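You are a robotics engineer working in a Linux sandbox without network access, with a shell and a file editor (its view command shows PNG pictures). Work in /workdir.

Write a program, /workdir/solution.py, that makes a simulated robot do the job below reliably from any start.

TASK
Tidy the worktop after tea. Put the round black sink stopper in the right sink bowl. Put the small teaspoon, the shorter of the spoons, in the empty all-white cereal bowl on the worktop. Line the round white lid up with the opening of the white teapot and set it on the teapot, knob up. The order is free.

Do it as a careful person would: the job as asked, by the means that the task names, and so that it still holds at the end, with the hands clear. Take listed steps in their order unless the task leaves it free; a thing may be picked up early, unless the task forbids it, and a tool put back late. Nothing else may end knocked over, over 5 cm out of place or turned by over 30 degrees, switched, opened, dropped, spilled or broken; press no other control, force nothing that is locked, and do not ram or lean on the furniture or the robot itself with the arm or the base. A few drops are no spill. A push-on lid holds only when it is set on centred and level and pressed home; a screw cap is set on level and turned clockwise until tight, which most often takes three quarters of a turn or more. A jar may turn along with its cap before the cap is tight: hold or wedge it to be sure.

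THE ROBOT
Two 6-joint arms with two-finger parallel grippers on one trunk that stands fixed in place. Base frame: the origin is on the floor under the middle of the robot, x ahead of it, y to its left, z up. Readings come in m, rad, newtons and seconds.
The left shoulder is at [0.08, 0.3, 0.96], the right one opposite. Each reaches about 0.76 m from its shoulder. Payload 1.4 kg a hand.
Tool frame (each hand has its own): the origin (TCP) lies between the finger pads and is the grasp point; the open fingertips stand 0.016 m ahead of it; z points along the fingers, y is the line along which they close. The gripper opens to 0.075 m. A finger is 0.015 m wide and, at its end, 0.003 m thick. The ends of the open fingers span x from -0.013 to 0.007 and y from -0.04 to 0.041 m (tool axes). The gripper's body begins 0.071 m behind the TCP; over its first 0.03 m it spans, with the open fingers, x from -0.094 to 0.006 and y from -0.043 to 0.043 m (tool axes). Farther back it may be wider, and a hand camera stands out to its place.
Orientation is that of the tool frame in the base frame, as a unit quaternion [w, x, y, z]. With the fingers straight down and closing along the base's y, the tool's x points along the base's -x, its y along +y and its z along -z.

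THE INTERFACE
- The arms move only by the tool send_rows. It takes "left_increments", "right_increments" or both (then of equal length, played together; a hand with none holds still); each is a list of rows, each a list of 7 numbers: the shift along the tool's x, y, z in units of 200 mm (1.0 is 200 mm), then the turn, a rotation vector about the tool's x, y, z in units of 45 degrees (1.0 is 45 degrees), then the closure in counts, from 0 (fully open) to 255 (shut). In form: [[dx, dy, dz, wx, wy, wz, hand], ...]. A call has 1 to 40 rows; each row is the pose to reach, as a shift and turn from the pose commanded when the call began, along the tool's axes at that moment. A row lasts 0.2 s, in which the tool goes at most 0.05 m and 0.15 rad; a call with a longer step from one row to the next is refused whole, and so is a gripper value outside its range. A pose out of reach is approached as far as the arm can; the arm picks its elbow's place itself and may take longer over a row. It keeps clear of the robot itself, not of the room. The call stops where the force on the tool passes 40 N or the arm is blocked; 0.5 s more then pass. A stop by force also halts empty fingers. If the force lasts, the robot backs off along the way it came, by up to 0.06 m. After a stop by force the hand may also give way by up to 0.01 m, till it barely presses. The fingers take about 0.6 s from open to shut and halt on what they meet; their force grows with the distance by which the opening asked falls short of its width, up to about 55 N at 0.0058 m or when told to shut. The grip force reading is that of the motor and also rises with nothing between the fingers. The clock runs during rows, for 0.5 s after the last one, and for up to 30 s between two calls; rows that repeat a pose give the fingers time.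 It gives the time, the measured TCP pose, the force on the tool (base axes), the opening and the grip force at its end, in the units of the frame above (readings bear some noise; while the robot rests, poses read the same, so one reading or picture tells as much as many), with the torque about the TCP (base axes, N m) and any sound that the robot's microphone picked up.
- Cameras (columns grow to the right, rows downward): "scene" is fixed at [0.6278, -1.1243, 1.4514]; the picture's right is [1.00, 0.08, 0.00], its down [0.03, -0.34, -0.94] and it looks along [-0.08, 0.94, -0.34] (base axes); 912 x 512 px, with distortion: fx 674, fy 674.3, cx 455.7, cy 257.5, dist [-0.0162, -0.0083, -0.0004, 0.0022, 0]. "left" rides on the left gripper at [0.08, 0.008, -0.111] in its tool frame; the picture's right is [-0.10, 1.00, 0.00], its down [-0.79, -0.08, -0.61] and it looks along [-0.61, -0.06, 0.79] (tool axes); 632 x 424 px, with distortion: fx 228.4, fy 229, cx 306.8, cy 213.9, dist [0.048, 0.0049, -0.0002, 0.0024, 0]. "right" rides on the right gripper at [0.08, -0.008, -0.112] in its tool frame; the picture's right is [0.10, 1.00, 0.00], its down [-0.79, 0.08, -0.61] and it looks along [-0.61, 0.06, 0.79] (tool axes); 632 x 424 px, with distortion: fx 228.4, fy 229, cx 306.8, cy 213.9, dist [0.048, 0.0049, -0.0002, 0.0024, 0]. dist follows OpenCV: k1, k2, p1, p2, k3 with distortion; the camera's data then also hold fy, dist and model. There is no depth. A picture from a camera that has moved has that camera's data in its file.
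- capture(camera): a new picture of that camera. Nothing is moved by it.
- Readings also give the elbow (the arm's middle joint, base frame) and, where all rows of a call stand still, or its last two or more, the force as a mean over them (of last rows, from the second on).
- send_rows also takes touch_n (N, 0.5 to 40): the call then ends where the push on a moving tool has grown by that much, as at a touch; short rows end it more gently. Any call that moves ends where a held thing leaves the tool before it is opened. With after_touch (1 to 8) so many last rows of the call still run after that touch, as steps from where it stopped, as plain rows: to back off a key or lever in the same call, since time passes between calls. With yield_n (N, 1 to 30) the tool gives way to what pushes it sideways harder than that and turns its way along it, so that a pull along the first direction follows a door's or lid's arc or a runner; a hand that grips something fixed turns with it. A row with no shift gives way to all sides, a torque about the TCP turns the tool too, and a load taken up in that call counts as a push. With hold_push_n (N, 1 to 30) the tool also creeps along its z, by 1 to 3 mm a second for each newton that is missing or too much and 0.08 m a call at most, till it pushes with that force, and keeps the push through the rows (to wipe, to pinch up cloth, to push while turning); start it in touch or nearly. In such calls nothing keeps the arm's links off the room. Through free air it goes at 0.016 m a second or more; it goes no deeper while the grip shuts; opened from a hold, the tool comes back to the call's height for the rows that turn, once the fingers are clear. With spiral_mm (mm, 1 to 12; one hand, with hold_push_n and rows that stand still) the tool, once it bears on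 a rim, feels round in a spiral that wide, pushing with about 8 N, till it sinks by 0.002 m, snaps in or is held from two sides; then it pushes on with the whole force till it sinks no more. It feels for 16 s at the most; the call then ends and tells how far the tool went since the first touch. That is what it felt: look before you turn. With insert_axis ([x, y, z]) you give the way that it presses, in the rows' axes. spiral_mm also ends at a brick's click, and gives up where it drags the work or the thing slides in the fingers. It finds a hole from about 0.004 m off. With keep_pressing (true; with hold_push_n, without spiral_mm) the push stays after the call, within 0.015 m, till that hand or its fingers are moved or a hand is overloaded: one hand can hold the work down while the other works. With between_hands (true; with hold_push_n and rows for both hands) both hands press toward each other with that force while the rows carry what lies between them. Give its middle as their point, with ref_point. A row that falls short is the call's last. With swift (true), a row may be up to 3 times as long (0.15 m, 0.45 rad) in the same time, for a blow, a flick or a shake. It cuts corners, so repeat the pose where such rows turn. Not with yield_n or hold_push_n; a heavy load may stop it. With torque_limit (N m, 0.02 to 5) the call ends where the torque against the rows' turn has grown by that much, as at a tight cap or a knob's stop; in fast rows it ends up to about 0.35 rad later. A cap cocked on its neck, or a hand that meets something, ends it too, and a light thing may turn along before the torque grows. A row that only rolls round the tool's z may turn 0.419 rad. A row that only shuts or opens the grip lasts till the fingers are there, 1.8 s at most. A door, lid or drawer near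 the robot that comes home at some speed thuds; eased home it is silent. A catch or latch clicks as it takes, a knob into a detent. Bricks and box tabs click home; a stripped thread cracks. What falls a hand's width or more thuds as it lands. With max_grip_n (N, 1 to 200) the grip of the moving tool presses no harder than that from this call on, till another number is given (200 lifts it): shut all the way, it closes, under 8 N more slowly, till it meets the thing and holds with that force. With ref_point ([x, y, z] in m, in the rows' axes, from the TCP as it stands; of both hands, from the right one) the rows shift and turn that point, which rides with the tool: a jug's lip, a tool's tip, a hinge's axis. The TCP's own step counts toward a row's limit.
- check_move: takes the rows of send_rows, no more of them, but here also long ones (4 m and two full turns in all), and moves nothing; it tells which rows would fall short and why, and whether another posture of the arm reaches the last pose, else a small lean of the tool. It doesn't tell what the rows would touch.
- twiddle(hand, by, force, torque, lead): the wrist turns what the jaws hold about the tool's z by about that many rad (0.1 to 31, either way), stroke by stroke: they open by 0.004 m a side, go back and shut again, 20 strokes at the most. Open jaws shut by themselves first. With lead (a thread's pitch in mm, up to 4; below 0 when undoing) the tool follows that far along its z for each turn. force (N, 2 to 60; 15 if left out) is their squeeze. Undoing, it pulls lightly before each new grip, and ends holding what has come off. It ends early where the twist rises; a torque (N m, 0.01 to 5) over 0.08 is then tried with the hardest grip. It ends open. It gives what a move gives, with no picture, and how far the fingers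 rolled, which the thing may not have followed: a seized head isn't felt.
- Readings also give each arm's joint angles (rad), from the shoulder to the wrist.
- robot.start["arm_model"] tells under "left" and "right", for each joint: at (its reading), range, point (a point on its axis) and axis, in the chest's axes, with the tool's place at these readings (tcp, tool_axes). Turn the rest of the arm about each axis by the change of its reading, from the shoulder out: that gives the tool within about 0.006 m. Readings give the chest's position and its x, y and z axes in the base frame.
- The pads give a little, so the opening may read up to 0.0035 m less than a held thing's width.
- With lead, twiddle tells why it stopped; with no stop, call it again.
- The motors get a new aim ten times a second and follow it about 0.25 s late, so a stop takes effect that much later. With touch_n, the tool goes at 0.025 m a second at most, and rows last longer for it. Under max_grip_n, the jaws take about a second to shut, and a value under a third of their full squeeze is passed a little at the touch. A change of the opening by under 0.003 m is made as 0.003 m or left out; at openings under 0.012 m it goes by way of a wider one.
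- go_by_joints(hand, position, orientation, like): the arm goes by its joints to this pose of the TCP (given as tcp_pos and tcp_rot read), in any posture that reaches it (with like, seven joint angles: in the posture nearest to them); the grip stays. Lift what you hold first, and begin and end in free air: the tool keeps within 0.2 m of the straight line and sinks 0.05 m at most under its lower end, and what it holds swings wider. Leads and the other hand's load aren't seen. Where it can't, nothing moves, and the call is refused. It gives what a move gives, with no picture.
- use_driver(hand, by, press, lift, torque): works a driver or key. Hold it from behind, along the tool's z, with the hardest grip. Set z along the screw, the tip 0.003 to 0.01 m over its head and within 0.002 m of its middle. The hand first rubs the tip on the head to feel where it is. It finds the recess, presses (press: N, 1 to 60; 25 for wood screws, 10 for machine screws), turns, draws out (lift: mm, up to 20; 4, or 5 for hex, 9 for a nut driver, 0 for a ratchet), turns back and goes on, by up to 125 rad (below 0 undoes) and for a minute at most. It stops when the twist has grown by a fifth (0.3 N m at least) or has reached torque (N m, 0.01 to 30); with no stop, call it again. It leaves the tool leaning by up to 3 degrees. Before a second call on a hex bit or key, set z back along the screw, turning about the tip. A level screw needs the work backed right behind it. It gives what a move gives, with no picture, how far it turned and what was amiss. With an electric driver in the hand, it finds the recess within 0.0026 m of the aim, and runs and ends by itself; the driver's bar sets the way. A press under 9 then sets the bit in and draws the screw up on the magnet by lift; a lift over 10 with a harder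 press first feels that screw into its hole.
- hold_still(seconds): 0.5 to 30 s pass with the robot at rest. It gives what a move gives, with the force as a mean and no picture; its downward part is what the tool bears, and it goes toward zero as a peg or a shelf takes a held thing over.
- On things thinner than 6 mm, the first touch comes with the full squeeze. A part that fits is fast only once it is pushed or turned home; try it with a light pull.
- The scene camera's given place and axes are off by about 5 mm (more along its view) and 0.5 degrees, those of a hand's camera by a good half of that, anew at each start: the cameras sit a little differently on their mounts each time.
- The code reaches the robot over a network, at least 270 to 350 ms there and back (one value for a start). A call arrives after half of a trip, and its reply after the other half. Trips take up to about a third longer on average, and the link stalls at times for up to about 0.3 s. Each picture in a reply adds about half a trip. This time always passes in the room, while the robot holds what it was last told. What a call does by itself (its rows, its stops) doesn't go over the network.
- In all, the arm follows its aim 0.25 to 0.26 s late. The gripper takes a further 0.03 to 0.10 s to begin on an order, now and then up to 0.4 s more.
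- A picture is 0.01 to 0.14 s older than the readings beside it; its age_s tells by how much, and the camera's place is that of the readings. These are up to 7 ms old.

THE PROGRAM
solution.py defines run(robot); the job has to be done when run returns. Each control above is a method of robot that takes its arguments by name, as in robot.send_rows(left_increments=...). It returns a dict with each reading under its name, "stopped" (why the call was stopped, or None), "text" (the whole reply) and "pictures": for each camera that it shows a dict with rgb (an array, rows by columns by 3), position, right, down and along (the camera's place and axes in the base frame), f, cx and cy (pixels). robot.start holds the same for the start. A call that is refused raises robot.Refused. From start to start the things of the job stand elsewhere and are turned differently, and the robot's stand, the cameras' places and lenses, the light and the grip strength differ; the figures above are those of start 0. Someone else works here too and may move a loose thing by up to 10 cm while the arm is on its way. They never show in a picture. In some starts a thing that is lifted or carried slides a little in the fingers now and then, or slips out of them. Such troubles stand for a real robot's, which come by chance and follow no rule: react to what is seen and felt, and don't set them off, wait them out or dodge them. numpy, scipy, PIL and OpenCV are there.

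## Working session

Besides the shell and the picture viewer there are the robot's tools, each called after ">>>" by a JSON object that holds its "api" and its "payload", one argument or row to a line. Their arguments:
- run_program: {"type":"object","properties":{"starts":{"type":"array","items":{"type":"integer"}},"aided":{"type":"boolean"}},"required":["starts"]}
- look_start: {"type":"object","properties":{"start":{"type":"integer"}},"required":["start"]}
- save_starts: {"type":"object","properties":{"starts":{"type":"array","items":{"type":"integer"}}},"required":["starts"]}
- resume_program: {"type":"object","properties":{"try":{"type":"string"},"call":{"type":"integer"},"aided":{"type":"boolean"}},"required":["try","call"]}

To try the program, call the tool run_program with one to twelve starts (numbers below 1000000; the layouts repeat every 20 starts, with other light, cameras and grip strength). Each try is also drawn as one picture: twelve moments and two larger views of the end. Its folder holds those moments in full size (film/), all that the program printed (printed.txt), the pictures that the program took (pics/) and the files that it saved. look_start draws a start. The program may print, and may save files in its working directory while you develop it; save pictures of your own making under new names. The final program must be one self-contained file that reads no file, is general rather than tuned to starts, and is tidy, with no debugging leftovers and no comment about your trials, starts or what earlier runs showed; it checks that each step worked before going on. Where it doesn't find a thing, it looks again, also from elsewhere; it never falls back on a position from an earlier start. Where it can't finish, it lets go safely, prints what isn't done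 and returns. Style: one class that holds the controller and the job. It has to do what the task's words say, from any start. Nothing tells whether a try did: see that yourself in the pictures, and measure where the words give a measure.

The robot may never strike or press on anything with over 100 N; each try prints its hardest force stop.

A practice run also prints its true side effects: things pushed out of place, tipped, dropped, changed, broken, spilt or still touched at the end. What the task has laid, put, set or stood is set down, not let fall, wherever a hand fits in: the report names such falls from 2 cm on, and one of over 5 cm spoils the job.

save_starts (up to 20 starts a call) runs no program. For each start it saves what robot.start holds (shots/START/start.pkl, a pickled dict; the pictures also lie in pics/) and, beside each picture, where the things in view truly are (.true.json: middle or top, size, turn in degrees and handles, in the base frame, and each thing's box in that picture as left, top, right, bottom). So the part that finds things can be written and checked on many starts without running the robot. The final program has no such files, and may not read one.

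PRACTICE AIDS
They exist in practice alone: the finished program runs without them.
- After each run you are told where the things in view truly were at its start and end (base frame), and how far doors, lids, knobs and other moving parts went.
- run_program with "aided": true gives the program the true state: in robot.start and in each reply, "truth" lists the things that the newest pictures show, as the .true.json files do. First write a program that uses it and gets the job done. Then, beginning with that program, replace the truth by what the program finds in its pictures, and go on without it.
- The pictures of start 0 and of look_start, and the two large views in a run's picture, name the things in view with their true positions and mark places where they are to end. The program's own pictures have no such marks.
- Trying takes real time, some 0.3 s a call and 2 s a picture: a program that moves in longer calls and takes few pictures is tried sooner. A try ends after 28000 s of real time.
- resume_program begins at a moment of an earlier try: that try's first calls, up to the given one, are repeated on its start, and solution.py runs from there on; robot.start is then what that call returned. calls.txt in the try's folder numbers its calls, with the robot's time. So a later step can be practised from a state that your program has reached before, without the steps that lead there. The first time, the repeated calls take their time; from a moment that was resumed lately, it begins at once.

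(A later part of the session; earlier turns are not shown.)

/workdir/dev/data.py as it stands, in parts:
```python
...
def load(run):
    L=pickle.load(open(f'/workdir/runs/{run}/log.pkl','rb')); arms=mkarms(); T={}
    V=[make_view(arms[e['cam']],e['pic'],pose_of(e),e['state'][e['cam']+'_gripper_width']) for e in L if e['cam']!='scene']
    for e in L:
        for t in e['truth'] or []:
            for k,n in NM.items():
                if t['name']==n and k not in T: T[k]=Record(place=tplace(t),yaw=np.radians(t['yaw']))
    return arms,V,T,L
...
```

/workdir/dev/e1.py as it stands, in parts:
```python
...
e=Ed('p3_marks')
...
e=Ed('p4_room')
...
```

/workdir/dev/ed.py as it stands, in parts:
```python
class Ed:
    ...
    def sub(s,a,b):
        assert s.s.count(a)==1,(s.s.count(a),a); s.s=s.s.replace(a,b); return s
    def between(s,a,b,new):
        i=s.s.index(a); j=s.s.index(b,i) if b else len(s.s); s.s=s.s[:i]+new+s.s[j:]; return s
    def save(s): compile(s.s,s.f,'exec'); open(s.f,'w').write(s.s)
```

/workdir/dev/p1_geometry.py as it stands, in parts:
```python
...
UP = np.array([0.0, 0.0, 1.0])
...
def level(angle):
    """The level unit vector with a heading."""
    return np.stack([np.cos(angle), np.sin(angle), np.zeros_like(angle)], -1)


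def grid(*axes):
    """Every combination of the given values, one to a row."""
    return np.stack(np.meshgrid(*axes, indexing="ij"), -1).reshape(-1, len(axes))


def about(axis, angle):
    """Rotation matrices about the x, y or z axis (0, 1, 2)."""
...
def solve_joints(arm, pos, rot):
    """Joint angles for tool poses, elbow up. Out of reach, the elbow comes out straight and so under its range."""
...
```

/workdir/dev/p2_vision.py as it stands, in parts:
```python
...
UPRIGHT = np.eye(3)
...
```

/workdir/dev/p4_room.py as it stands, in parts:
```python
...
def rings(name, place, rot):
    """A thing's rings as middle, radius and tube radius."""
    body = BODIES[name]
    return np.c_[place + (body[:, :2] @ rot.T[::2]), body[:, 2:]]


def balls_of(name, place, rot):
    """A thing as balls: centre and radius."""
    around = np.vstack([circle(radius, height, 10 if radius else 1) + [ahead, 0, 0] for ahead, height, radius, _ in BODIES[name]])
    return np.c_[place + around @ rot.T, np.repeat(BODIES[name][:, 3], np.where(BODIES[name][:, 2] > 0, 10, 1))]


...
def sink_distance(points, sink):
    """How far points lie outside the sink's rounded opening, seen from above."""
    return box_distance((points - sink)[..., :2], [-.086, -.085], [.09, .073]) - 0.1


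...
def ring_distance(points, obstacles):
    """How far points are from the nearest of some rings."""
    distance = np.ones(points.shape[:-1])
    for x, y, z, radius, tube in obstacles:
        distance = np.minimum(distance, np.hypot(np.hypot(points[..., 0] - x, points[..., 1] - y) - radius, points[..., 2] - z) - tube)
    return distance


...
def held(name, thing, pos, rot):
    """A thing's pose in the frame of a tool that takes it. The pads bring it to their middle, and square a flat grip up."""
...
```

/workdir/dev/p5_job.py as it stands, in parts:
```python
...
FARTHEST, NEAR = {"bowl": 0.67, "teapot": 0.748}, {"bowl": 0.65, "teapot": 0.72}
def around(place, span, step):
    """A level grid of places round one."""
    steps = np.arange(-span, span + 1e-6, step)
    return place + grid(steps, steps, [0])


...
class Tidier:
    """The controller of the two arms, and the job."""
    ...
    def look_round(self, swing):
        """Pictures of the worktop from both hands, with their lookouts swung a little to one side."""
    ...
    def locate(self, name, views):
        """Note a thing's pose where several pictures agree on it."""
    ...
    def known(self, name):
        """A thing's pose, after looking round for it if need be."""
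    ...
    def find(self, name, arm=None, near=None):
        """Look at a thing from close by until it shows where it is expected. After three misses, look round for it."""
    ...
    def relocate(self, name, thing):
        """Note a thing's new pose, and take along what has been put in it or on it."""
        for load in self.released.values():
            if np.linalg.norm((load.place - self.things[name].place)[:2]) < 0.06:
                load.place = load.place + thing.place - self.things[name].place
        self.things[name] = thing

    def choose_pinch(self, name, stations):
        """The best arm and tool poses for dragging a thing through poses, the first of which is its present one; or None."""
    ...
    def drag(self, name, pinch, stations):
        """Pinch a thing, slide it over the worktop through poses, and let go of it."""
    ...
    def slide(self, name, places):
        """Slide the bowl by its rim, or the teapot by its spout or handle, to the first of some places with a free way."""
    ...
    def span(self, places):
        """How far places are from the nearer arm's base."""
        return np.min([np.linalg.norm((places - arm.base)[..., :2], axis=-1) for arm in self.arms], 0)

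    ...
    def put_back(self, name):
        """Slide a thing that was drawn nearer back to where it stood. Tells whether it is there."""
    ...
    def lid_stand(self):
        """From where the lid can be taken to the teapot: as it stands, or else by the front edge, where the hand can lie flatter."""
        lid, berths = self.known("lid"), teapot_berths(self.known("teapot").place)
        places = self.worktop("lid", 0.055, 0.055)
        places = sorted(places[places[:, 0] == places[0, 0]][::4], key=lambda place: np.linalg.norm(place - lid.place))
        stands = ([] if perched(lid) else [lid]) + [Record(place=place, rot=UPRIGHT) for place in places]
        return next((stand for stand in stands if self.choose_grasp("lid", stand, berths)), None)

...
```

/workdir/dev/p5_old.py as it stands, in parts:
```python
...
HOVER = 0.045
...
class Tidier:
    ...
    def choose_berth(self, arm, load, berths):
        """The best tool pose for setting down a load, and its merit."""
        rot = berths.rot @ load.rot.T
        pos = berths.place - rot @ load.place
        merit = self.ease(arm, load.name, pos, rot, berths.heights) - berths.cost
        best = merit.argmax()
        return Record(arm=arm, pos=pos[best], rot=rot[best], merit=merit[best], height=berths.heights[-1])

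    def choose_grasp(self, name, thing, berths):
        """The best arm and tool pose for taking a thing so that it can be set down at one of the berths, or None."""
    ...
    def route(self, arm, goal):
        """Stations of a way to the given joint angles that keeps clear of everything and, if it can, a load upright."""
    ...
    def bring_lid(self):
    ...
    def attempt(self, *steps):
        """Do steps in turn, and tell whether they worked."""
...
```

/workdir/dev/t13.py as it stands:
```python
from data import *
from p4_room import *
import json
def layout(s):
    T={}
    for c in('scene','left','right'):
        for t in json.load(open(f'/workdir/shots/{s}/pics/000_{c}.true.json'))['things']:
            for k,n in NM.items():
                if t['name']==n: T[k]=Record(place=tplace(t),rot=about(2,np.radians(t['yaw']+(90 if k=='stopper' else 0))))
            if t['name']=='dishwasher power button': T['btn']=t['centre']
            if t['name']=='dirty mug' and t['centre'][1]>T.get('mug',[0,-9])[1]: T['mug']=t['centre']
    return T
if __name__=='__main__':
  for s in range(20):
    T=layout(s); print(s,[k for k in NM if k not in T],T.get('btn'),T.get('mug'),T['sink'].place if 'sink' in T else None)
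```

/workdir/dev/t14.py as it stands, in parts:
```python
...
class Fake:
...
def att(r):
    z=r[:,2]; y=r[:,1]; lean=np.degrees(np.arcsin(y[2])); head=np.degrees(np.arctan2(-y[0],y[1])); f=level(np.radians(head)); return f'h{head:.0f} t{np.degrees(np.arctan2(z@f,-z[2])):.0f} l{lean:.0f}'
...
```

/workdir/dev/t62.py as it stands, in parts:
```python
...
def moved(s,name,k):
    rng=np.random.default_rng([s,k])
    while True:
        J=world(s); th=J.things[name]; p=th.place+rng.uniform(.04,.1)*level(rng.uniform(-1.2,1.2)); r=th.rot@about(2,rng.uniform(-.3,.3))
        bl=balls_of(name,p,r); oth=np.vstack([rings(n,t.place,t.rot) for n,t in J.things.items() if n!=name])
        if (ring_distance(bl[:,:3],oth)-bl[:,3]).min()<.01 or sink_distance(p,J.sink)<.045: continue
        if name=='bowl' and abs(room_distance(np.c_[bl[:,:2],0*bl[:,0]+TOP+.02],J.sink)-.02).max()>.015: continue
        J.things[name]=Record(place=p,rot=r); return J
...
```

```bash
cd /workdir/dev; cat p4_room.py; cat t14.py; cat t64.py; cat patch_far.py; cat devtail.py; cat build.py
```

```text
from p3_marks import *

# Room to move, grasps, and berths: the poses in which things are set down

# Things as rings round upright axes: distance along the thing, height, radius of the ring and of its tube.
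BODIES = {
    "stopper": np.array([[0, .009, .036, .008], [0, .008, .02, .008], [0, .008, 0, .008]]),
    "lid": np.array([[0, .008, .035, .008], [0, .011, .02, .011], [0, .012, 0, .012], [0, .032, 0, .009]]),
    "bowl": np.array([[0, height + .002, .98 * radius, .003] for radius, height in [(0, 0), (.013, 0), *PROFILES["bowl"][:-1]]]),
    "teapot": np.array([[0, .058, .022, .05], [0, .092, .034, .028]] + [[side * reach, height, 0, size] for side in (-1, 1)
                       for reach, height, size in ((.085, .045, .025), (.105, .075, .022), (.122, .103, .014))]),
    "spoon": np.array([[a, height, 0, width + .002] for a, width, height in SPOON[::2]])}
# Where the fingers take each thing: how far along it, the height of the lowest fingertip corner, how far from the
# TCP, the opening to come with, and the widths that show a good hold. Then the tool's attitudes to try, as heading,
# tilt and lean in degrees, the best tilt, and how much it costs to be askew, off that tilt and leaning.
GRIPS = {
    "stopper": Record(ahead=0, height=.003, depth=.016, opening=.024, widths=(.0007, .006), tilt=10, costs=(4, .5, 4),
                      attitudes=grid([-15, 0, 15, 165, 180, 195], np.arange(-15, 36, 10), [-12, 0, 12])),
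    "spoon": Record(ahead=-.003, height=-.001, depth=.008, opening=.03, widths=(.0007, .008), tilt=15, costs=(3, .5, 40),
                    attitudes=grid([-24, -12, 0, 12, 24, 156, 168, 180, 192, 204], np.arange(-25, 66, 10), [-20, -10, -5, 0, 5, 10, 20])),
    "lid": Record(ahead=0, height=.026, depth=.006, opening=.05, widths=(.014, .022), tilt=82, costs=(0, 12, 0),
                  attitudes=grid(np.arange(0, 360, 10), [10, 25, 40, 55, 66, 74, 78, 82, 86, 90, 94], [0])),
    "bowl": Record(ahead=.071, height=.053, depth=.002, opening=.044, tilt=45, costs=(0, 1.5, 0),
                   attitudes=np.array([[90 * side, tilt, 14 * side] for side in (-1, 1) for tilt in range(30, 71, 5)])),
    "teapot": Record(ahead=-.108, height=.066, depth=.002, opening=.072, tilt=55, costs=(60, 1.5, 0),
                     attitudes=grid([-18, -9, 0, 9, 18], np.arange(35, 76, 8), [0]))}
# To slide a thing, its grip may be shifted along it or turned round it, at some cost.
PINCHES = {"spoon": [(0, 0, 0), (.05, 0, .3), (-.045, 0, 1)], "bowl": grid([0], np.arange(0, 6.2, np.pi / 12), [0]),
           "teapot": grid([0], [0, np.pi], [0])}
LID_SEAT = 0.11


def rings(name, place, rot):
    """A thing's rings as middle, radius and tube radius."""
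    body = BODIES[name]
    return np.c_[place + (body[:, :2] @ rot.T[::2]), body[:, 2:]]


def balls_of(name, place, rot):
    """A thing as balls: centre and radius."""
    around = np.vstack([circle(radius, height, 10 if radius else 1) + [ahead, 0, 0] for ahead, height, radius, _ in BODIES[name]])
    return np.c_[place + around @ rot.T, np.repeat(BODIES[name][:, 3], np.where(BODIES[name][:, 2] > 0, 10, 1))]


def hull(arm, joints, opening, load=None):
    """Balls that wrap the arm and what it holds: their centres for each set of joint angles, and their radii."""
    ends, rots = link_frames(arm, joints)
    rows = [(link, np.linspace(first, last, count)) for link, first, last, count in ARM_HULL]
    rows += [(link, (np.linspace(first, last, count) + [0, opening / 2, 0, 0]) * [1, side, 1, 1])
             for link, first, last, count in FINGER_HULL for side in (-1, 1)]
    rows += [(4, balls_of(load.name, load.place, load.rot))] if load else []
    centres = [ends[link][..., None, :] + balls[:, :3] @ np.swapaxes(rots[link], -1, -2) for link, balls in rows]
    return np.concatenate(centres, -2), np.concatenate([balls[:, 3] for _, balls in rows])


def box_distance(points, low, high):
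    beyond = np.maximum(low - points, points - high)
    return np.linalg.norm(np.maximum(beyond, 0), axis=-1) + np.minimum(beyond.max(-1), 0)


def sink_distance(points, sink):
    """How far points lie outside the sink's rounded opening, seen from above."""
    return box_distance((points - sink)[..., :2], [-.086, -.085], [.09, .073]) - 0.1


def room_distance(points, sink):
    """How far points are from the worktop, the sink's sloping walls and its floor, and the fixtures."""
    height = points[..., 2]
    inside = -sink_distance(points, sink) - 0.24 * np.maximum(TOP - height, 0)
    points = points - sink * [1, 1, 0]
    basin = np.minimum(np.hypot(inside, np.maximum(height - TOP, 0)), height - SINK_FLOOR)
    distance = np.where(inside > 0, basin, box_distance(points, [FRONT_EDGE, -2, 0], [1, 2, TOP]))
    return np.min([distance] + [box_distance(points, low, high) for low, high in FIXTURES], 0)


def ring_distance(points, obstacles):
    """How far points are from the nearest of some rings."""
    distance = np.ones(points.shape[:-1])
    for x, y, z, radius, tube in obstacles:
        distance = np.minimum(distance, np.hypot(np.hypot(points[..., 0] - x, points[..., 1] - y) - radius, points[..., 2] - z) - tube)
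    return distance


def grasps(name, thing):
    """Tool poses that take a thing, and how awkward each is."""
    grip = GRIPS[name]
    heading, tilt, lean = np.radians(grip.attitudes).T
    rot = attitude(heading, tilt, lean)
    pos = np.array([grip.ahead, 0, 0]) - grip.depth * rot[..., 2]
    pos[:, 2] = grip.height - (rot[:, 2] @ grid([-.006, .006], [-.008, .008], [.016]).T).min(-1)
    faults = np.c_[np.sin(heading), tilt - np.radians(grip.tilt), lean]
    return Record(pos=thing.place + pos @ thing.rot.T, rot=thing.rot @ rot, cost=faults ** 2 @ grip.costs)


def held(name, thing, pos, rot):
    """A thing's pose in the frame of a tool that takes it. The pads bring it to their middle, and square a flat grip up."""
    load = Record(name=name, place=(thing.place - pos) @ rot * [1, 0, 1], rot=rot.T @ thing.rot)
    if name != "lid":
        length = unit(load.rot[:, 0] * [1, 0, 1])
        width = np.array([0, np.sign(load.rot[1, 1]), 0])
        load.rot = np.c_[length, width, np.cross(length, width)]
    return load


def flat(thing):
    """The pose in which a thing comes to lie on the worktop below its present one."""
    return Record(place=np.r_[thing.place[:2], TOP], rot=about(2, np.arctan2(thing.rot[1, 0], thing.rot[0, 0])))


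def sink_berths(sink):
    """Poses for the stopper on the flat floor of the sink, and the heights above them that the way down passes."""
    x, y, turn, tilt, lean = grid([-.085, -.07, -.055], [-.04, 0, .04], np.arange(0, 6.2, np.pi / 12), [0, -.13, -.26], [-.13, 0, .13]).T
    lift = 0.034 * np.hypot(tilt, lean)
    return Record(place=sink * [1, 1, 0] + np.c_[x, y, SINK_FLOOR + lift], rot=about(1, tilt) @ about(0, lean) @ about(2, turn),
                  cost=2 * np.hypot(tilt, lean) + 2 * abs(y) + 4 * abs(x + .085), heights=[0, .04], least_tilt=0.0)


def bowl_berths(bowl):
    """Poses for the spoon with its head down in the bowl and its handle on the rim."""
    turn, slope, roll = grid(np.arange(0, 6.2, np.pi / 12), np.radians([20, 27, 33, 40]), np.radians([-30, -15, 0, 15, 30])).T
    rot = about(2, turn) @ about(1, slope) @ about(0, roll)
    rim = bowl - 0.072 * level(turn) + 0.072 * UP
    return Record(place=rim + rot[..., 0] * (0.138 * np.cos(slope) - 0.066)[:, None], rot=rot,
                  cost=4 * (slope - np.radians(33)) ** 2 + roll ** 2, heights=[0, .03, .07], least_tilt=0.0)


def level_berths(place, least_tilt=0.0):
    """Poses for a round thing that is to stand level at a place."""
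    turn = np.radians(np.arange(0, 360, 4))
    return Record(place=np.tile(place, (len(turn), 1)), rot=about(2, turn), cost=0 * turn, heights=[0, .016, .032], least_tilt=least_tilt)


def teapot_berths(teapot):
    """Poses for the lid in the teapot's opening. The hand has to lie nearly flat for its camera to see under the lid."""
    return level_berths(teapot + LID_SEAT * UP, least_tilt=np.radians(76))
from t13 import *
from p5_job import *
class Fake:
    def __init__(s):
        s.start={}
        for n,y in(('right',-.3),('left',.3)):
            a=Record(name=n,base=np.array([.06,y,.96])); p,r=tool_pose(a,mirrored(a,PARKED)); x,y,z,w=Rotation.from_matrix(r).as_quat()
            s.start.update({n+'_tcp_pos':p,n+'_tcp_rot':[w,x,y,z],n+'_gripper_width':.075})
def world(s):
    T=layout(s); J=Tidier(Fake()); J.sink=np.array([T['mug'][0]+.145,T['mug'][1]+.795,TOP]); J.things={k:T[k] for k in('stopper','spoon','lid','bowl','teapot')}; return J
def att(r):
    z=r[:,2]; y=r[:,1]; lean=np.degrees(np.arcsin(y[2])); head=np.degrees(np.arctan2(-y[0],y[1])); f=level(np.radians(head)); return f'h{head:.0f} t{np.degrees(np.arctan2(z@f,-z[2])):.0f} l{lean:.0f}'
def plan(J,verbose=True):
    out=[]
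    for n,b in(('stopper',lambda:sink_berths(J.sink)),('spoon',lambda:bowl_berths(J.things['bowl'].place)),('lid',lambda:teapot_berths(J.things['teapot'].place))):
        t0=time.time(); g=J.choose_grasp(n,J.things[n],b()); th=J.things.pop(n)
        if g:
            p=J.choose_berth(g.arm,held(n,th,g.pos,g.rot),b()); out.append(f'{n[:3]} {g.arm.name[0]} {g.merit:.1f} [{att(g.rot)} > {att(p.rot)}] {time.time()-t0:.0f}s')
        else: out.append(f'{n[:3]} NONE {time.time()-t0:.0f}s')
    return out
if __name__=='__main__':
    for s in range(20): print(s,' | '.join(plan(world(s))),flush=True)
# far bowl / far teapot: plan the whole thing offline
from t62 import *
def one(a):
    name,s,k=a; rng=np.random.default_rng([s,k,1]); J=moved(s,name,k); J.things.pop('stopper'); th=J.things[name]; log=[]; t0=time.time()
    load={'bowl':'spoon','teapot':'lid'}[name]
    if name=='teapot': J.things.pop('spoon')
    def drag(n,p,st): log.append(f'{n[:3]}:{p.arm.name[0]} {att(p.rot)} m{p.merit:.1f} {np.linalg.norm(st[-1].place-st[0].place)*100:.0f}cm'); J.route(p.arm,solve_joints(p.arm,p.pos+HOVER*UP,p.rot)); J.relocate(n,st[-1])
    def take(n,b):
        g=J.choose_grasp(n,J.things[n],b)
        if not g: raise RuntimeError('no grasp')
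        ld=held(n,J.things.pop(n),g.pos,g.rot); be=J.choose_berth(g.arm,ld,b); J.released[n]=Record(place=be.pos+be.rot@ld.place,rot=be.rot@ld.rot); log.append(f'{n[:3]} m{g.merit:.1f}')
        if b.least_tilt>0 or n=='spoon': raise StopIteration
    J.drag=drag; J.take=take; J.berth=lambda *a:None
    for f in('find','locate','look_round','put','recover'): setattr(J,f,lambda *a:None)
    res='.'
    try: getattr(J,'bring_'+load)()
    except StopIteration: pass
    except RuntimeError as e: res='X'; log.append(str(e))
    if J.homes:
        if res=='.': res='s'
        if not J.put_back(name): res='B'
    return res,f'{s} {th.place[:2].round(3)} y{np.degrees(np.arctan2(th.rot[1,0],th.rot[0,0])):.0f} '+' | '.join(log)+f' {time.time()-t0:.0f}s'
if __name__=='__main__':
    R=Pool(2).map(one,[(sys.argv[1],s,k) for s in range(20) for k in range(int(sys.argv[2]))],1); print(''.join(r for r,_ in R))
    for r,d in R:
        if r!='.': print(r,d)

_survey=Dev.survey
def survey(s):
    _survey(s)
    for n,ds in(('teapot',(.075,.06,.045)),('bowl',(.08,.065,.05,.04))):
        s.attempt(lambda:s.find(n)); t=s.things[n]; s.homes[n]=t.place; d=t.rot[:,0]*np.sign(t.rot[0,0]) if n=='teapot' else np.array([1.,0,0])
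        s.attempt(lambda:s.slide(n,[t.place+k*d for k in ds if n=='teapot' or (t.place+k*d)[0]<s.sink[0]+.065])); s.attempt(s.recover); s.homes.clear()
    s.say('pushed out',s.things['teapot'].place,s.things['bowl'].place)
Dev.survey=survey
_tidy=Dev.tidy
Dev.tidy=lambda s,n,b,c: n=='stopper' or _tidy(s,n,b,c)
import pickle, time, traceback, copy, sys
np.set_printoptions(suppress=True, precision=3, linewidth=200)
NM={'stopper':'sink stopper','lid':'teapot lid','bowl':'cereal bowl','teapot':'teapot','spoon':'teaspoon','sink':'right sink bowl'}
TR=[]
def tr(*a): TR.append(' '.join(map(str,a)))
def callers(): return '/'.join(f.name for f in traceback.extract_stack() if f.name in vars(Tidier) and f.name not in('run','picture','attempt'))
class Spy:
    def __init__(s,r): s.r=r; s.start=r.start; s.Refused=r.Refused; s.n=0; s.pic=None; s.truth={}; s.calls=[]; s.last=None
    def __getattr__(s,k):
        def f(**a):
            o=getattr(s.r,k)(**a); s.n+=1
            if k=='capture': s.pic=o['pictures'][a['camera']]; s.last=o.get('truth')
            for t in (o.get('truth') or []) if k=='capture' else []:
                if 'centre' in t and t['name'] in NM.values():
                    old=s.truth.get(t['name']); s.truth[t['name']]=t
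                    if old and np.linalg.norm(np.subtract(old['centre'],t['centre']))>.004 and not any(a.load and NM[a.load.name]==t['name'] for a in s.J.arms): tr(f'   [{s.n}] TRUTH',t['name'],old['centre'],'->',t['centre'],t['yaw'],t['tilt'])
            s.calls.append((k,callers(),{x:y for x,y in o.items() if x not in('pictures','text','arm_model','truth')}))
            if o.get('stopped') or any('reach' in x for x in o): tr(f'   [{s.n}] STOP',callers(),o['stopped'],[(x,o[x]) for x in o if 'reach' in x])
            for x in o:
                if 'sound' in x or 'hear' in x: tr(f'   [{s.n}] SOUND',callers(),x,o[x])
            return o
        return f
def mm(v): return str((np.array(v)*1e3).round(1).tolist()).replace(' ','')
class Dev(Tidier):
    log=[]
    def say(s,*a): tr(f'[{s.robot.n}]',*a)
    def picture(s,arm):
        v=super().picture(arm)
        s.log.append(dict(cam=arm.name,pic=s.robot.pic,tag=callers(),n=s.robot.n,truth=s.robot.last,state={k:x for k,x in s.reading.items() if k not in('pictures','text','truth','arm_model')},
            offsets=arm.offsets.copy(),mount=arm.mount.copy(),things=copy.deepcopy(s.things),placed=copy.deepcopy(s.released),load=arm.load and Record(name=arm.load.name,place=arm.load.place.copy(),rot=arm.load.rot.copy()),sink=s.sink))
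        return v
    def err(s,n):
        t=s.robot.truth.get(NM[n]); e=s.things[n]
        if not t: return f'{n} {e.place}'
        p=np.r_[t['centre'][:2],t['centre'][2]-t['size'][2]/2]+(.0044*level(np.radians(t['yaw'])) if n=='teapot' else 0)
        y=np.degrees(np.arctan2(e.rot[1,0],e.rot[0,0]))-t['yaw']-90*(n=='stopper'); m=360 if n=='spoon' else 180
        return f'{n} e{((e.place-p)*1e3).round().astype(int).tolist()}'.replace(', ',',')+(f' yaw{(y+m/2)%m-m/2:.0f}' if n in('spoon','stopper','teapot') else '')
    def survey(s):
        super().survey(); s.say('survey',len(s.log),s.sink[:2],' | '.join(map(s.err,s.things)))
    def look(s,arm,w):
        old=dict(s.things); r=super().look(arm,w)
        for n in s.things:
            if n!=w and s.things[n] is not old[n]: s.say('OTHER',s.err(n),f'q{s.things[n].quality:.2f}')
        s.say('look',f'#{len(s.log)-1}',arm.name[0],*((s.err(w),f'q{getattr(s.things[w],"quality",0):.2f} d{np.linalg.norm(s.things[w].place-arm.view.pos):.2f}') if r else (w,'MISSED'))); return r
    def lower(s,arm,pos,rot):
        n=s.robot.n; r=super().lower(arm,pos,rot); s.say('lower',s.robot.n-n,mm(s.pose(arm)[0]-pos),'push',((tool_pose(arm,arm.aim+arm.offsets)[0]-s.pose(arm)[0])*1e3).round().astype(int),'F',np.round(s.reading[arm.name+'_contact_force']).astype(int)); return r
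    def grip(s,arm,o):
        super().grip(arm,o)
        if o==0: s.say('grip',s.width(arm))
    def measure_lid(s,arm,view):
        a=arm.load.place; f=super().measure_lid(arm,view); s.say('lid in hand',f'#{len(s.log)-1}',*((mm(arm.load.place-a),f'pitch{np.degrees(np.arctan2(arm.load.rot[2,2],-arm.load.rot[0,2])):.0f} roll{np.degrees(arm.load.rot[1,2]):.0f}') if f else ('MISSED',))); return f
    def drag(s,n,p,st):
        z=p.rot[:,2]; s.say('drag',n,p.arm.name[0],f'h{np.degrees(np.arctan2(z[1],z[0])):.0f} t{np.degrees(np.arccos(-z[2])):.0f} m{p.merit:.1f}',st[0].place[:2],'->',st[-1].place[:2]); super().drag(n,p,st)
    def follow(s,arm,q,pace=1.0):
        super().follow(arm,q,pace)
        if pace==.2:
            s.say('dragged',mm(s.pose(arm)[0]-tool_pose(arm,q[-1])[0]),'F',np.round(s.reading[arm.name+'_contact_force']).astype(int),s.width(arm)); s.picture(arm)
    def locate(s,n,views):
        super().locate(n,views)
        if len(s.log)>8: s.say('locate',s.err(n) if n in s.things else n+' NONE')
    def attempt(s,*step):
        import io,contextlib
        b=io.StringIO()
        with contextlib.redirect_stdout(b): r=super().attempt(*step)
        if b.getvalue(): s.say('FAIL',b.getvalue().strip()); print(b.getvalue().strip())
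        return r
_pin=pinpoint
def pinpoint(name,view,mask,place,*a,**k):
    f=_pin(name,view,mask,place,*a,**k)
    if name in('rim','seam') or (name=='dish' and place[2]<.8): tr('     ',name,*((f'q{f.quality:.2f}',mm(f.place-place),f'tilt{np.degrees(np.arccos(f.rot[2,2])):.1f}') if f else ('MISSED',)))
    return f
_fill=filled
def filled(v,b):
    r=_fill(v,b); tr('      filled',r,f's{unit(v.pos-b)[2]:.2f}'); return r
def run(robot):
    J=Dev(Spy(robot)); J.robot.J=J; t0=time.process_time()
    try: J.run()
    except Exception: traceback.print_exc(file=sys.stdout)
    J.say('end',J.reading['clock'],'cpu',round(time.process_time()-t0),'pics',len(J.log)); pickle.dump(J.log,open('log.pkl','wb')); pickle.dump(J.robot.calls,open('calls.pkl','wb')); open('trace.txt','w').write('\n'.join(TR)+'\n')
import sys,re
parts=[open(f'/workdir/dev/{n}.py').read() for n in('p1_geometry','p2_vision','p3_marks','p4_room','p5_job')]
src=parts[0].rstrip()+''.join('\n\n\n'+re.sub(r'^from p\d\w+ import \*\n+','',p).rstrip() for p in parts[1:])+'\n'
if len(sys.argv)>1: src+='\n\n'+open('/workdir/dev/devtail.py').read()+(open(sys.argv[2]).read() if len(sys.argv)>2 else '')
open('/workdir/solution.py','w').write(src); compile(src,'solution.py','exec'); print(len(src.splitlines()),'lines')
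```

```bash
cd /workdir; cp solution_clean_v3.py solution.py; cat runs/030_start4033/trace.txt | cut -c1-170 | head -90; cat dev/t62.py
```

```text
[28] survey 8 [0.68  0.282] teapot e[6,3,1] yaw0 | bowl e[7,3,0] | lid e[6,3,0] | stopper e[6,4,0] yaw5 | spoon e[5,3,0] yaw-1
[30] look #8 r teapot e[5,4,0] yaw0 q0.64 d0.32
[30] drag teapot r h0 t75 m0.7 [ 0.706 -0.006] -> [ 0.781 -0.006]
[43] lower 10 [-0.9,-0.7,0.9] push [ 0  0 -7] F [1 0 1]
[44] grip 0.0267
[46] dragged [-7.2,5.0,-1.7] F [-8 -3  0] 0.0259
   [47] TRUTH teapot [0.696, -0.01, 0.969] -> [0.763, 0.002, 0.969] 1.0 0
[53] look #10 r bowl e[8,-2,2] q0.84 d0.27
[53] drag bowl r h37 t61 m1.8 [ 0.666 -0.174] -> [ 0.731 -0.174]
[65] lower 9 [-0.0,-0.3,-0.9] push [ 0  0 -7] F [-1  0  1]
[66] grip 0.0051
[68] dragged [-9.8,6.2,1.7] F [-11   0  -1] 0.0049
   [69] TRUTH cereal bowl [0.658, -0.172, 0.944] -> [0.712, -0.164, 0.946] 177.0 4
[72] pushed out [ 0.781 -0.006  0.91 ] [ 0.731 -0.174  0.912]
[75] look #12 r spoon e[3,-2,0] yaw0 q0.59 d0.20
   [77] TRUTH cereal bowl [0.71, -0.163, 0.944] -> [0.649, -0.113, 0.944] 178.0 0
[77] look #13 r bowl e[6,2,3] q1.00 d0.26
[79] look #14 r bowl e[7,3,2] q0.91 d0.27
[79] drag bowl r h46 t47 m1.9 [ 0.656 -0.11 ] -> [ 0.656 -0.11 ]
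[91] lower 9 [-0.8,0.3,0.6] push [ 1 -1 -5] F [-5 -1 -1]
[92] grip 0.003
[93] dragged [2.2,-1.6,0.7] F [-4 -2 -2] 0.003
[99] look #16 r bowl e[10,1,2] q0.82 d0.30
[101] look #17 r spoon e[4,4,0] yaw-0 q0.54 d0.18
[104] look #18 r spoon MISSED
[113] lower 9 [1.5,0.4,4.0] push [ -7  -2 -17] F [-3 -1  3]
[114] grip 0.0019
[118] look #19 r bowl e[7,1,1] q0.90 d0.25
[121] look #20 r bowl e[8,3,3] q0.89 d0.20
[131] lower 9 [1.8,0.6,10.2] push [-6 -2 -6] F [3 1 0]
   [137] TRUTH teaspoon [0.642, -0.12, 1.026] -> [0.621, -0.126, 0.958] 9.0 36
[137] look #21 r bowl e[7,4,2] q0.95 d0.27
      filled True s0.86
[141] look #22 l lid e[6,3,0] q0.94 d0.22
[168] locate teapot e[6,3,1] yaw-1
[170] look #31 l teapot MISSED
[172] look #32 l teapot e[5,3,1] yaw-1 q0.60 d0.28
[172] FAIL Trouble: there is no way to slide the teapot.
[175] look #33 l lid e[5,1,1] q1.00 d0.21
[202] locate teapot e[6,3,1] yaw-1
[204] look #42 l teapot e[8,4,3] yaw-1 q0.68 d0.36
[204] FAIL Trouble: there is no way to slide the teapot.
[206] look #43 l lid e[7,2,1] q0.90 d0.19
[233] locate teapot e[7,3,1] yaw-1
[235] look #52 l teapot e[8,5,1] yaw-1 q0.68 d0.36
[235] FAIL Trouble: there is no way to slide the teapot.
[237] look #53 l lid e[6,3,1] q0.93 d0.20
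[264] locate teapot e[7,3,1] yaw-1
[266] look #62 l teapot MISSED
[268] look #63 l teapot e[7,5,2] yaw-1 q0.63 d0.29
[268] FAIL Trouble: there is no way to slide the teapot.
[270] look #64 l lid e[6,1,1] q0.66 d0.19
[297] locate teapot e[7,3,1] yaw-1
[299] look #73 l teapot e[9,6,2] yaw-1 q0.64 d0.35
[299] FAIL Trouble: there is no way to slide the teapot.
[301] look #74 l lid e[8,2,2] q0.94 d0.20
[328] locate teapot e[6,3,1] yaw-1
[330] look #83 l teapot e[17,0,1] yaw-1 q0.57 d0.39
[330] FAIL Trouble: there is no way to slide the teapot.
[332] look #84 l lid e[8,2,2] q0.87 d0.21
[359] locate teapot e[6,3,1] yaw-1
[361] look #93 l teapot e[20,-1,0] yaw-1 q0.60 d0.40
[361] FAIL Trouble: there is no way to slide the teapot.
[363] look #94 l lid e[6,3,1] q0.77 d0.18
[390] locate teapot e[7,3,1] yaw-1
[392] look #103 l teapot MISSED
[394] look #104 l teapot MISSED
[396] look #105 l teapot e[8,8,2] yaw-1 q0.75 d0.33
[396] FAIL Trouble: there is no way to slide the teapot.
[398] look #106 l lid e[5,2,1] q1.00 d0.20
[425] locate teapot e[6,3,1] yaw-1
[427] look #115 l teapot e[6,5,1] yaw-1 q0.55 d0.38
[427] FAIL Trouble: there is no way to slide the teapot.
[429] end 1087.1 cpu 130 pics 116
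from t14 import *
from multiprocessing import Pool
def moved(s,name,k):
    rng=np.random.default_rng([s,k])
    while True:
        J=world(s); th=J.things[name]; p=th.place+rng.uniform(.04,.1)*level(rng.uniform(-1.2,1.2)); r=th.rot@about(2,rng.uniform(-.3,.3))
        bl=balls_of(name,p,r); oth=np.vstack([rings(n,t.place,t.rot) for n,t in J.things.items() if n!=name])
        if (ring_distance(bl[:,:3],oth)-bl[:,3]).min()<.01 or sink_distance(p,J.sink)<.045: continue
        if name=='bowl' and abs(room_distance(np.c_[bl[:,:2],0*bl[:,0]+TOP+.02],J.sink)-.02).max()>.015: continue
        J.things[name]=Record(place=p,rot=r); return J
def one(a):
    s,k=a; J=moved(s,'bowl',k); b=bowl_berths(J.things['bowl'].place); J.things.pop('stopper'); sp=J.things['spoon']
    d=f"{s} bowl {J.things['bowl'].place[:2].round(3)} spoon {sp.place[:2].round(2)} yaw {np.degrees(np.arctan2(sp.rot[1,0],sp.rot[0,0])):.0f}"
    if J.choose_grasp('spoon',sp,b): return '.',d
    for f in('grip','hover','lower','follow','recover','put','take_back','rise'): setattr(J,f,lambda *a:None)
    try: J.draw_out_spoon(b); return 'd',d
    except RuntimeError: pass
    ok=[y for y in range(0,360,30) if J.choose_grasp('spoon',Record(place=np.array([J.sink[0]-.22,sp.place[1],TOP]),rot=about(2,np.radians(y))),b)]
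    return 'X',d+f' feasible yaws {ok}'
if __name__=='__main__':
    R=Pool(2).map(one,[(s,k) for s in range(20) for k in range(5)],1); print(''.join(r for r,_ in R))
    for r,d in R:
        if r!='.': print(r,d)
```

```bash
cd /workdir/dev; cat > t65.py <<'E'
from t14 import *
import pickle,copy
L=pickle.load(open('../runs/030_start4033/log.pkl','rb')); e=L[33]
J=Tidier(Fake()); J.sink=e['sink']; J.things=copy.deepcopy(e['things']); J.released=copy.deepcopy(e['placed'])
print({k:v.place.round(3) for k,v in J.things.items()}, J.sink, {k:v.place.round(3) for k,v in J.released.items()})
name='teapot'; thing=J.things[name]; J.homes[name]=thing.place
places = around(thing.place, 0.15, 0.015); places = places[J.span(places) < NEAR[name]]
effort = np.linalg.norm((places - thing.place) @ thing.rot * [1, 4, 1], axis=1)
balls=balls_of(name,0,thing.rot); others=[rings(k,o.place,o.rot) for k,o in J.things.items() if k!=name]
def room(way):
    gaps = ring_distance(way[:, None] + balls[:, :3], np.vstack(others)) - balls[:, 3]
    return gaps.min(), sink_distance(way, J.sink).min() - 0.045
print('now',room(thing.place[None]),J.span(thing.place))
for p in places[np.argsort(effort)[:60]]:
    way=np.linspace(thing.place,p,5); r=room(way)
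    J.things[name]=Record(place=p,rot=thing.rot); s=J.lid_stand(); J.things[name]=thing
    pin=J.choose_pinch(name,[Record(place=q,rot=thing.rot) for q in way]); J.relocate(name,thing)
    print(p[:2].round(3),np.round(r,3),'suits',bool(s),'pinch',pin and (pin.arm.name,round(pin.merit,1)))
E
time python t65.py
```

```text
{'teapot': array([0.772, 0.005, 0.91 ]), 'bowl': array([ 0.657, -0.109,  0.912]), 'lid': array([0.427, 0.072, 0.91 ]), 'stopper': array([0.429, 0.237, 0.91 ])} [0.68  0.282 0.91 ] {'spoon': array([ 0.648, -0.114,  0.968])}
now (np.float64(0.015301472235635868), np.float64(0.04657448459975767)) 0.7709664087793023
[0.712 0.005] [-0.019  0.047] suits True pinch None
[0.697 0.005] [-0.024  0.047] suits True pinch None
[0.712 0.02 ] [-0.006  0.032] suits True pinch None
[ 0.712 -0.01 ] [-0.031  0.047] suits True pinch None
[0.682 0.005] [-0.028  0.047] suits True pinch None
[0.697 0.02 ] [-0.01   0.032] suits True pinch None
[ 0.697 -0.01 ] [-0.037  0.047] suits True pinch None
[0.667 0.005] [-0.03   0.047] suits True pinch None
[0.682 0.02 ] [-0.014  0.032] suits True pinch None
[ 0.682 -0.01 ] [-0.042  0.047] suits True pinch None
[0.652 0.005] [-0.031  0.047] suits True pinch None
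[0.667 0.02 ] [-0.017  0.032] suits True pinch None
[ 0.667 -0.01 ] [-0.045  0.047] suits True pinch None
[0.727 0.035] [0.012 0.017] suits True pinch None
[0.712 0.035] [0.007 0.017] suits True pinch None
[0.652 0.02 ] [-0.018  0.032] suits True pinch None
[ 0.652 -0.01 ] [-0.046  0.047] suits True pinch None
[ 0.712 -0.025] [-0.044  0.047] suits True pinch None
[0.637 0.005] [-0.03   0.047] suits True pinch None
[0.697 0.035] [0.002 0.017] suits True pinch None
[ 0.697 -0.025] [-0.051  0.047] suits True pinch None
[0.637 0.02 ] [-0.02   0.032] suits True pinch None
[ 0.637 -0.01 ] [-0.043  0.047] suits True pinch None
[0.682 0.035] [-0.001  0.017] suits True pinch None
[0.622 0.005] [-0.031  0.047] suits True pinch None
[ 0.682 -0.025] [-0.05   0.047] suits True pinch None
[0.667 0.035] [-0.004  0.017] suits True pinch None
[ 0.667 -0.025] [-0.052  0.047] suits True pinch None
[0.622 0.02 ] [-0.021  0.032] suits True pinch None
[ 0.622 -0.01 ] [-0.042  0.047] suits True pinch None
[0.652 0.035] [-0.007  0.017] suits True pinch None
[ 0.652 -0.025] [-0.051  0.047] suits True pinch None
[0.637 0.035] [-0.009  0.017] suits True pinch None
[ 0.637 -0.025] [-0.052  0.047] suits True pinch None
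[0.727 0.05 ] [0.015 0.002] suits True pinch None
[ 0.727 -0.04 ] [-0.046  0.047] suits True pinch None
[0.712 0.05 ] [0.013 0.002] suits True pinch None
[ 0.712 -0.04 ] [-0.052  0.047] suits True pinch None
[0.622 0.035] [-0.01   0.017] suits True pinch None
[ 0.622 -0.025] [-0.052  0.047] suits True pinch None
[0.697 0.05 ] [0.01  0.002] suits True pinch None
[ 0.697 -0.04 ] [-0.049  0.047] suits True pinch None
[0.682 0.05 ] [0.007 0.002] suits True pinch None
[ 0.682 -0.04 ] [-0.051  0.047] suits True pinch None
[0.667 0.05 ] [0.004 0.002] suits True pinch None
[ 0.667 -0.04 ] [-0.052  0.047] suits True pinch None
[0.652 0.05 ] [0.001 0.002] suits True pinch None
[ 0.652 -0.04 ] [-0.05   0.047] suits True pinch None
[0.637 0.05 ] [-0.001  0.002] suits True pinch None
[ 0.637 -0.04 ] [-0.051  0.047] suits True pinch None
[0.622 0.05 ] [-0.003  0.002] suits True pinch None
[ 0.622 -0.04 ] [-0.052  0.047] suits True pinch None
[0.727 0.065] [ 0.015 -0.013] suits True pinch None
[ 0.727 -0.055] [-0.051  0.047] suits True pinch None
[0.712 0.065] [ 0.015 -0.013] suits True pinch None
[ 0.712 -0.055] [-0.052  0.047] suits True pinch None
[0.697 0.065] [ 0.014 -0.013] suits True pinch None
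[ 0.697 -0.055] [-0.051  0.047] suits True pinch None
[0.682 0.065] [ 0.012 -0.013] suits True pinch None
[ 0.682 -0.055] [-0.051  0.047] suits True pinch None
real	0m18.265s
user	0m17.435s
sys	0m0.450s
```

```bash
cd /workdir/dev; cat ed.py; cat > e2.py <<'E'
from ed import Ed
e=Ed('p5_job')
e.sub('''        """Slide the bowl by its rim, or the teapot by its spout or handle, to the first of some places with a free way."""
''','''        """Slide the bowl by its rim, or the teapot by its spout or handle, to the first of some places with a free way.

        Notes where the thing stood at first, and tells whether there was a way."""
''')
e.sub('''        needed = min(room(np.array([thing.place, self.homes[name]])) - 0.002, 0.01)
''','''        needed = min(room(np.array([thing.place, self.homes.get(name, thing.place)])) - 0.002, 0.01)
''')
e.sub('''                return self.drag(name, pinch, stations)
        raise RuntimeError(f"there is no way to slide the {name}")
''','''                self.homes.setdefault(name, thing.place)
                self.drag(name, pinch, stations)
                return True
        return False
''')
e.between('''    def draw_nearer(self''','''    def put_back(self''','''    def make_way(self):
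        """Slide the bowl aside if it stands between the teapot and the robot."""
        def apart(places):
            return np.linalg.norm((places[..., None, :] - lane)[..., :2], axis=-1).min(-1)

        lane = self.things["teapot"].place + grid(np.arange(-0.16, 0.01, 0.02), [0], [0])
        if apart(self.known("bowl").place) < 0.15:
            self.find("bowl")
            places = around(self.things["bowl"].place, 0.09, 0.015)
            self.slide("bowl", sorted(places[apart(places) > 0.17], key=lambda place: np.linalg.norm(place - self.things["bowl"].place)))
            self.find("bowl")

    def draw_nearer(self, name, suits=lambda: True):
        """Slide the bowl or the teapot toward the robot, to a place that suits.

        The teapot goes lengthwise if it can, lest it swing round. Only a look round shows how it is turned."""
        def near_enough():
            if name == "teapot":
                self.locate(name, self.look_round(self.random.uniform(-0.1, 0.1)))
            self.find(name)
            return self.span(self.things[name].place) < FARTHEST[name]

        def would_suit(place):
            self.things[name] = Record(place=place, rot=thing.rot)
            verdict, self.things[name] = suits(), thing
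            return verdict

        if near_enough() and suits():
            return
        thing, places = self.things[name], around(self.things[name].place, 0.15, 0.015)
        places = places[self.span(places) < NEAR[name]]
        effort = np.linalg.norm((places - thing.place) @ thing.rot * [1, 4 if name == "teapot" else 1, 1], axis=1)
        if not self.slide(name, filter(would_suit, places[np.argsort(effort)[:40]])):
            if name == "teapot":
                self.make_way()
            raise RuntimeError(f"there is no way to slide the {name} nearer")
        if not near_enough():
            raise RuntimeError(f"the {name} has not come near enough")

''')
e.sub('''            left += [f"the {name} is not back in its place" for name in self.homes if not self.put_back(name)]
''','''            left += [f"the {name} is not back in its place" for name in ("teapot", "bowl") if not self.put_back(name)]
''')
e.sub('''        """Slide a thing that was drawn nearer back to where it stood. Tells whether it is there."""
        def there():
            return name in self.things and np.linalg.norm((self.things[name].place - self.homes[name])[:2]) < 0.03

''','''        """If a thing has been slid away, slide it back to where it stood. Tells whether it is there."""
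        def there():
            return name not in self.homes or name in self.things and np.linalg.norm((self.things[name].place - self.homes[name])[:2]) < 0.03

''')
e.save()
E
python e2.py; grep -n "def put_back" -A12 p5_job.py; awk 'length>139' p[1-5]_*.py
```

```text
class Ed:
    def __init__(s,f): s.f=f'/workdir/dev/{f}.py'; s.s=open(s.f).read()
    def sub(s,a,b):
        assert s.s.count(a)==1,(s.s.count(a),a); s.s=s.s.replace(a,b); return s
    def between(s,a,b,new):
        i=s.s.index(a); j=s.s.index(b,i) if b else len(s.s); s.s=s.s[:i]+new+s.s[j:]; return s
    def save(s): compile(s.s,s.f,'exec'); open(s.f,'w').write(s.s)
667:    def put_back(self, name):
668-        """If a thing has been slid away, slide it back to where it stood. Tells whether it is there."""
669-        def there():
670-            return name not in self.homes or name in self.things and np.linalg.norm((self.things[name].place - self.homes[name])[:2]) < 0.03
671-
672-        for _ in range(3):
673-            if not there():
674-                self.attempt(self.recover, lambda: self.slide(name, [self.homes[name]]))
675-        return there()
676-
677-    # The job
678-
679-    def bring_stopper(self):
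            return name not in self.homes or name in self.things and np.linalg.norm((self.things[name].place - self.homes[name])[:2]) < 0.03
                    np.linalg.norm((fit.place - others[0].place)[:2]) > (0.13 if key == "sink" else 0.06) for key, others in groups.items())])
                if seam and seam.quality > 0.68 and np.linalg.norm((seam.place - seat) * [1, 1, 3]) < 0.012 and seam.rot[2, 2] > np.cos(0.052):
```

```bash
cd /workdir/dev; mv p5_old.py p5_old.txt; cat > e2.py <<'E'
from ed import Ed
e=Ed('p5_job')
e.between('''    def put_back(self''','''    # The job''','''    def put_back(self, name):
        """If a thing has been slid away, slide it back to where it stood."""
        for _ in range(4):
            if name not in self.homes or np.linalg.norm((self.known(name).place - self.homes[name])[:2]) < 0.03:
                return
            self.attempt(self.recover, lambda: self.slide(name, [self.homes[name]]), lambda: self.find(name))
        raise RuntimeError(f"the {name} does not slide back")

''')
e.sub('''            left += [f"the {name} is not back in its place" for name in ("teapot", "bowl") if not self.put_back(name)]
''','''            left += [f"the {name} is out of place" for name in ("teapot", "bowl") if not self.attempt(lambda: self.put_back(name))]
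''')
e.save()
E
python e2.py; awk 'length>139' p[1-5]_*.py
cat > t66.py <<'E'
# offline: far teapot with the bowl near its way
from t62 import *
import pickle,copy
def sim(J):
    log=[]
    def drag(n,p,st): log.append(f'{n[:3]}:{p.arm.name[0]} {att(p.rot)} m{p.merit:.1f} {(st[-1].place-st[0].place)[:2].round(2)}'); J.route(p.arm,solve_joints(p.arm,p.pos+HOVER*UP,p.rot)); J.relocate(n,st[-1])
    def take(n,b):
        g=J.choose_grasp(n,J.things[n],b)
        if not g: raise RuntimeError('no grasp')
        ld=held(n,J.things.pop(n),g.pos,g.rot); be=J.choose_berth(g.arm,ld,b); J.released[n]=Record(place=be.pos+be.rot@ld.place,rot=be.rot@ld.rot); log.append(f'{n[:3]} m{g.merit:.1f}')
        if b.least_tilt>0: raise StopIteration
    J.drag=drag; J.take=take; J.berth=lambda *a:None
    for f in('find','locate','look_round','put','recover'): setattr(J,f,lambda *a:None)
    res='X'
    for _ in range(3):
        try: J.bring_lid()
        except StopIteration: res='s' if J.homes else '.'; break
        except RuntimeError as e: log.append(str(e)[:18])
    if 'bowl' in J.homes and res=='s': res='w'
    for n in('teapot','bowl'):
        try: J.put_back(n)
        except RuntimeError: res+='B'+n[0]
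    return res,' | '.join(log)
def case(a):
    s,k=a; rng=np.random.default_rng([s,k,2]); J=moved(s,'teapot',k); J.things.pop('stopper'); J.things.pop('spoon'); t=J.things['teapot']; b0=J.things['bowl'].place
    for _ in range(500):
        p=b0+rng.uniform(.04,.1)*level(rng.uniform(0,6.28)); bl=balls_of('bowl',p,UPRIGHT); oth=np.vstack([rings(n,x.place,x.rot) for n,x in J.things.items() if n!='bowl'])
        if (ring_distance(bl[:,:3],oth)-bl[:,3]).min()>.01 and sink_distance(p,J.sink)>.045 and J.span(p)<.67: break
    else: p=b0
    J.things['bowl']=Record(place=p,rot=UPRIGHT); J.released['spoon']=Record(place=p+[-.01,0,.056],rot=about(1,.58))
    r,d=sim(J); return r,f'{s},{k} t{t.place[:2].round(3)} y{np.degrees(np.arctan2(t.rot[1,0],t.rot[0,0])):.0f} b{p[:2].round(3)} '+d
if __name__=='__main__':
    e=pickle.load(open('../runs/030_start4033/log.pkl','rb'))[33]
    J=Tidier(Fake()); J.sink=e['sink']; J.things=copy.deepcopy(e['things']); J.released=copy.deepcopy(e['placed']); print(sim(J))
    R=Pool(2).map(case,[(s,k) for s in range(20) for k in range(5)],1); print(''.join(r[0] for r,_ in R))
    for r,d in R:
        if r not in'.s': print(r,d)
E
time python t66.py
```

```text
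('w', 'bow:r h-15 t51 l14 m1.8 [ 0.   -0.06] | there is no way to | tea:l h-9 t67 l0 m1.0 [-0.06 -0.  ] | lid m3.4 | tea:l h-9 t67 l0 m1.3 [0.06 0.  ] | bow:r h-15 t51 l14 m1.8 [0.   0.06]')
.s.s........s.s....sssss..ss..XssXs...s...sws.....sssX...s........ss.ss.s..s..s........s..........s.
X 6,0 t[ 0.811 -0.054] y-17 b[ 0.589 -0.247] there is no way to | there is no way to | there is no way to
X 6,3 t[ 0.805 -0.071] y-27 b[ 0.712 -0.332] there is no way to | there is no way to | there is no way to
w 8,3 t[ 0.796 -0.028] y3 b[ 0.686 -0.153] bow:r h-15 t51 l14 m1.8 [ 0.   -0.06] | there is no way to | tea:r h12 t67 l0 m0.5 [-0.08 -0.  ] | lid m3.3 | tea:r h12 t67 l0 m0.9 [0.08 0.  ] | bow:r h-15 t51 l14 m1.8 [0.   0.06]
X 10,3 t[ 0.81  -0.055] y161 b[ 0.648 -0.19 ] bow:r h-15 t51 l14 m1.8 [ 0.   -0.04] | there is no way to | there is no way to | there is no way to | bow:r h-15 t51 l14 m1.8 [0.   0.04]
real	3m21.734s
user	6m9.255s
sys	0m4.069s
```

```bash
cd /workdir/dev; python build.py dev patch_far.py
```

```text
1605 lines
```

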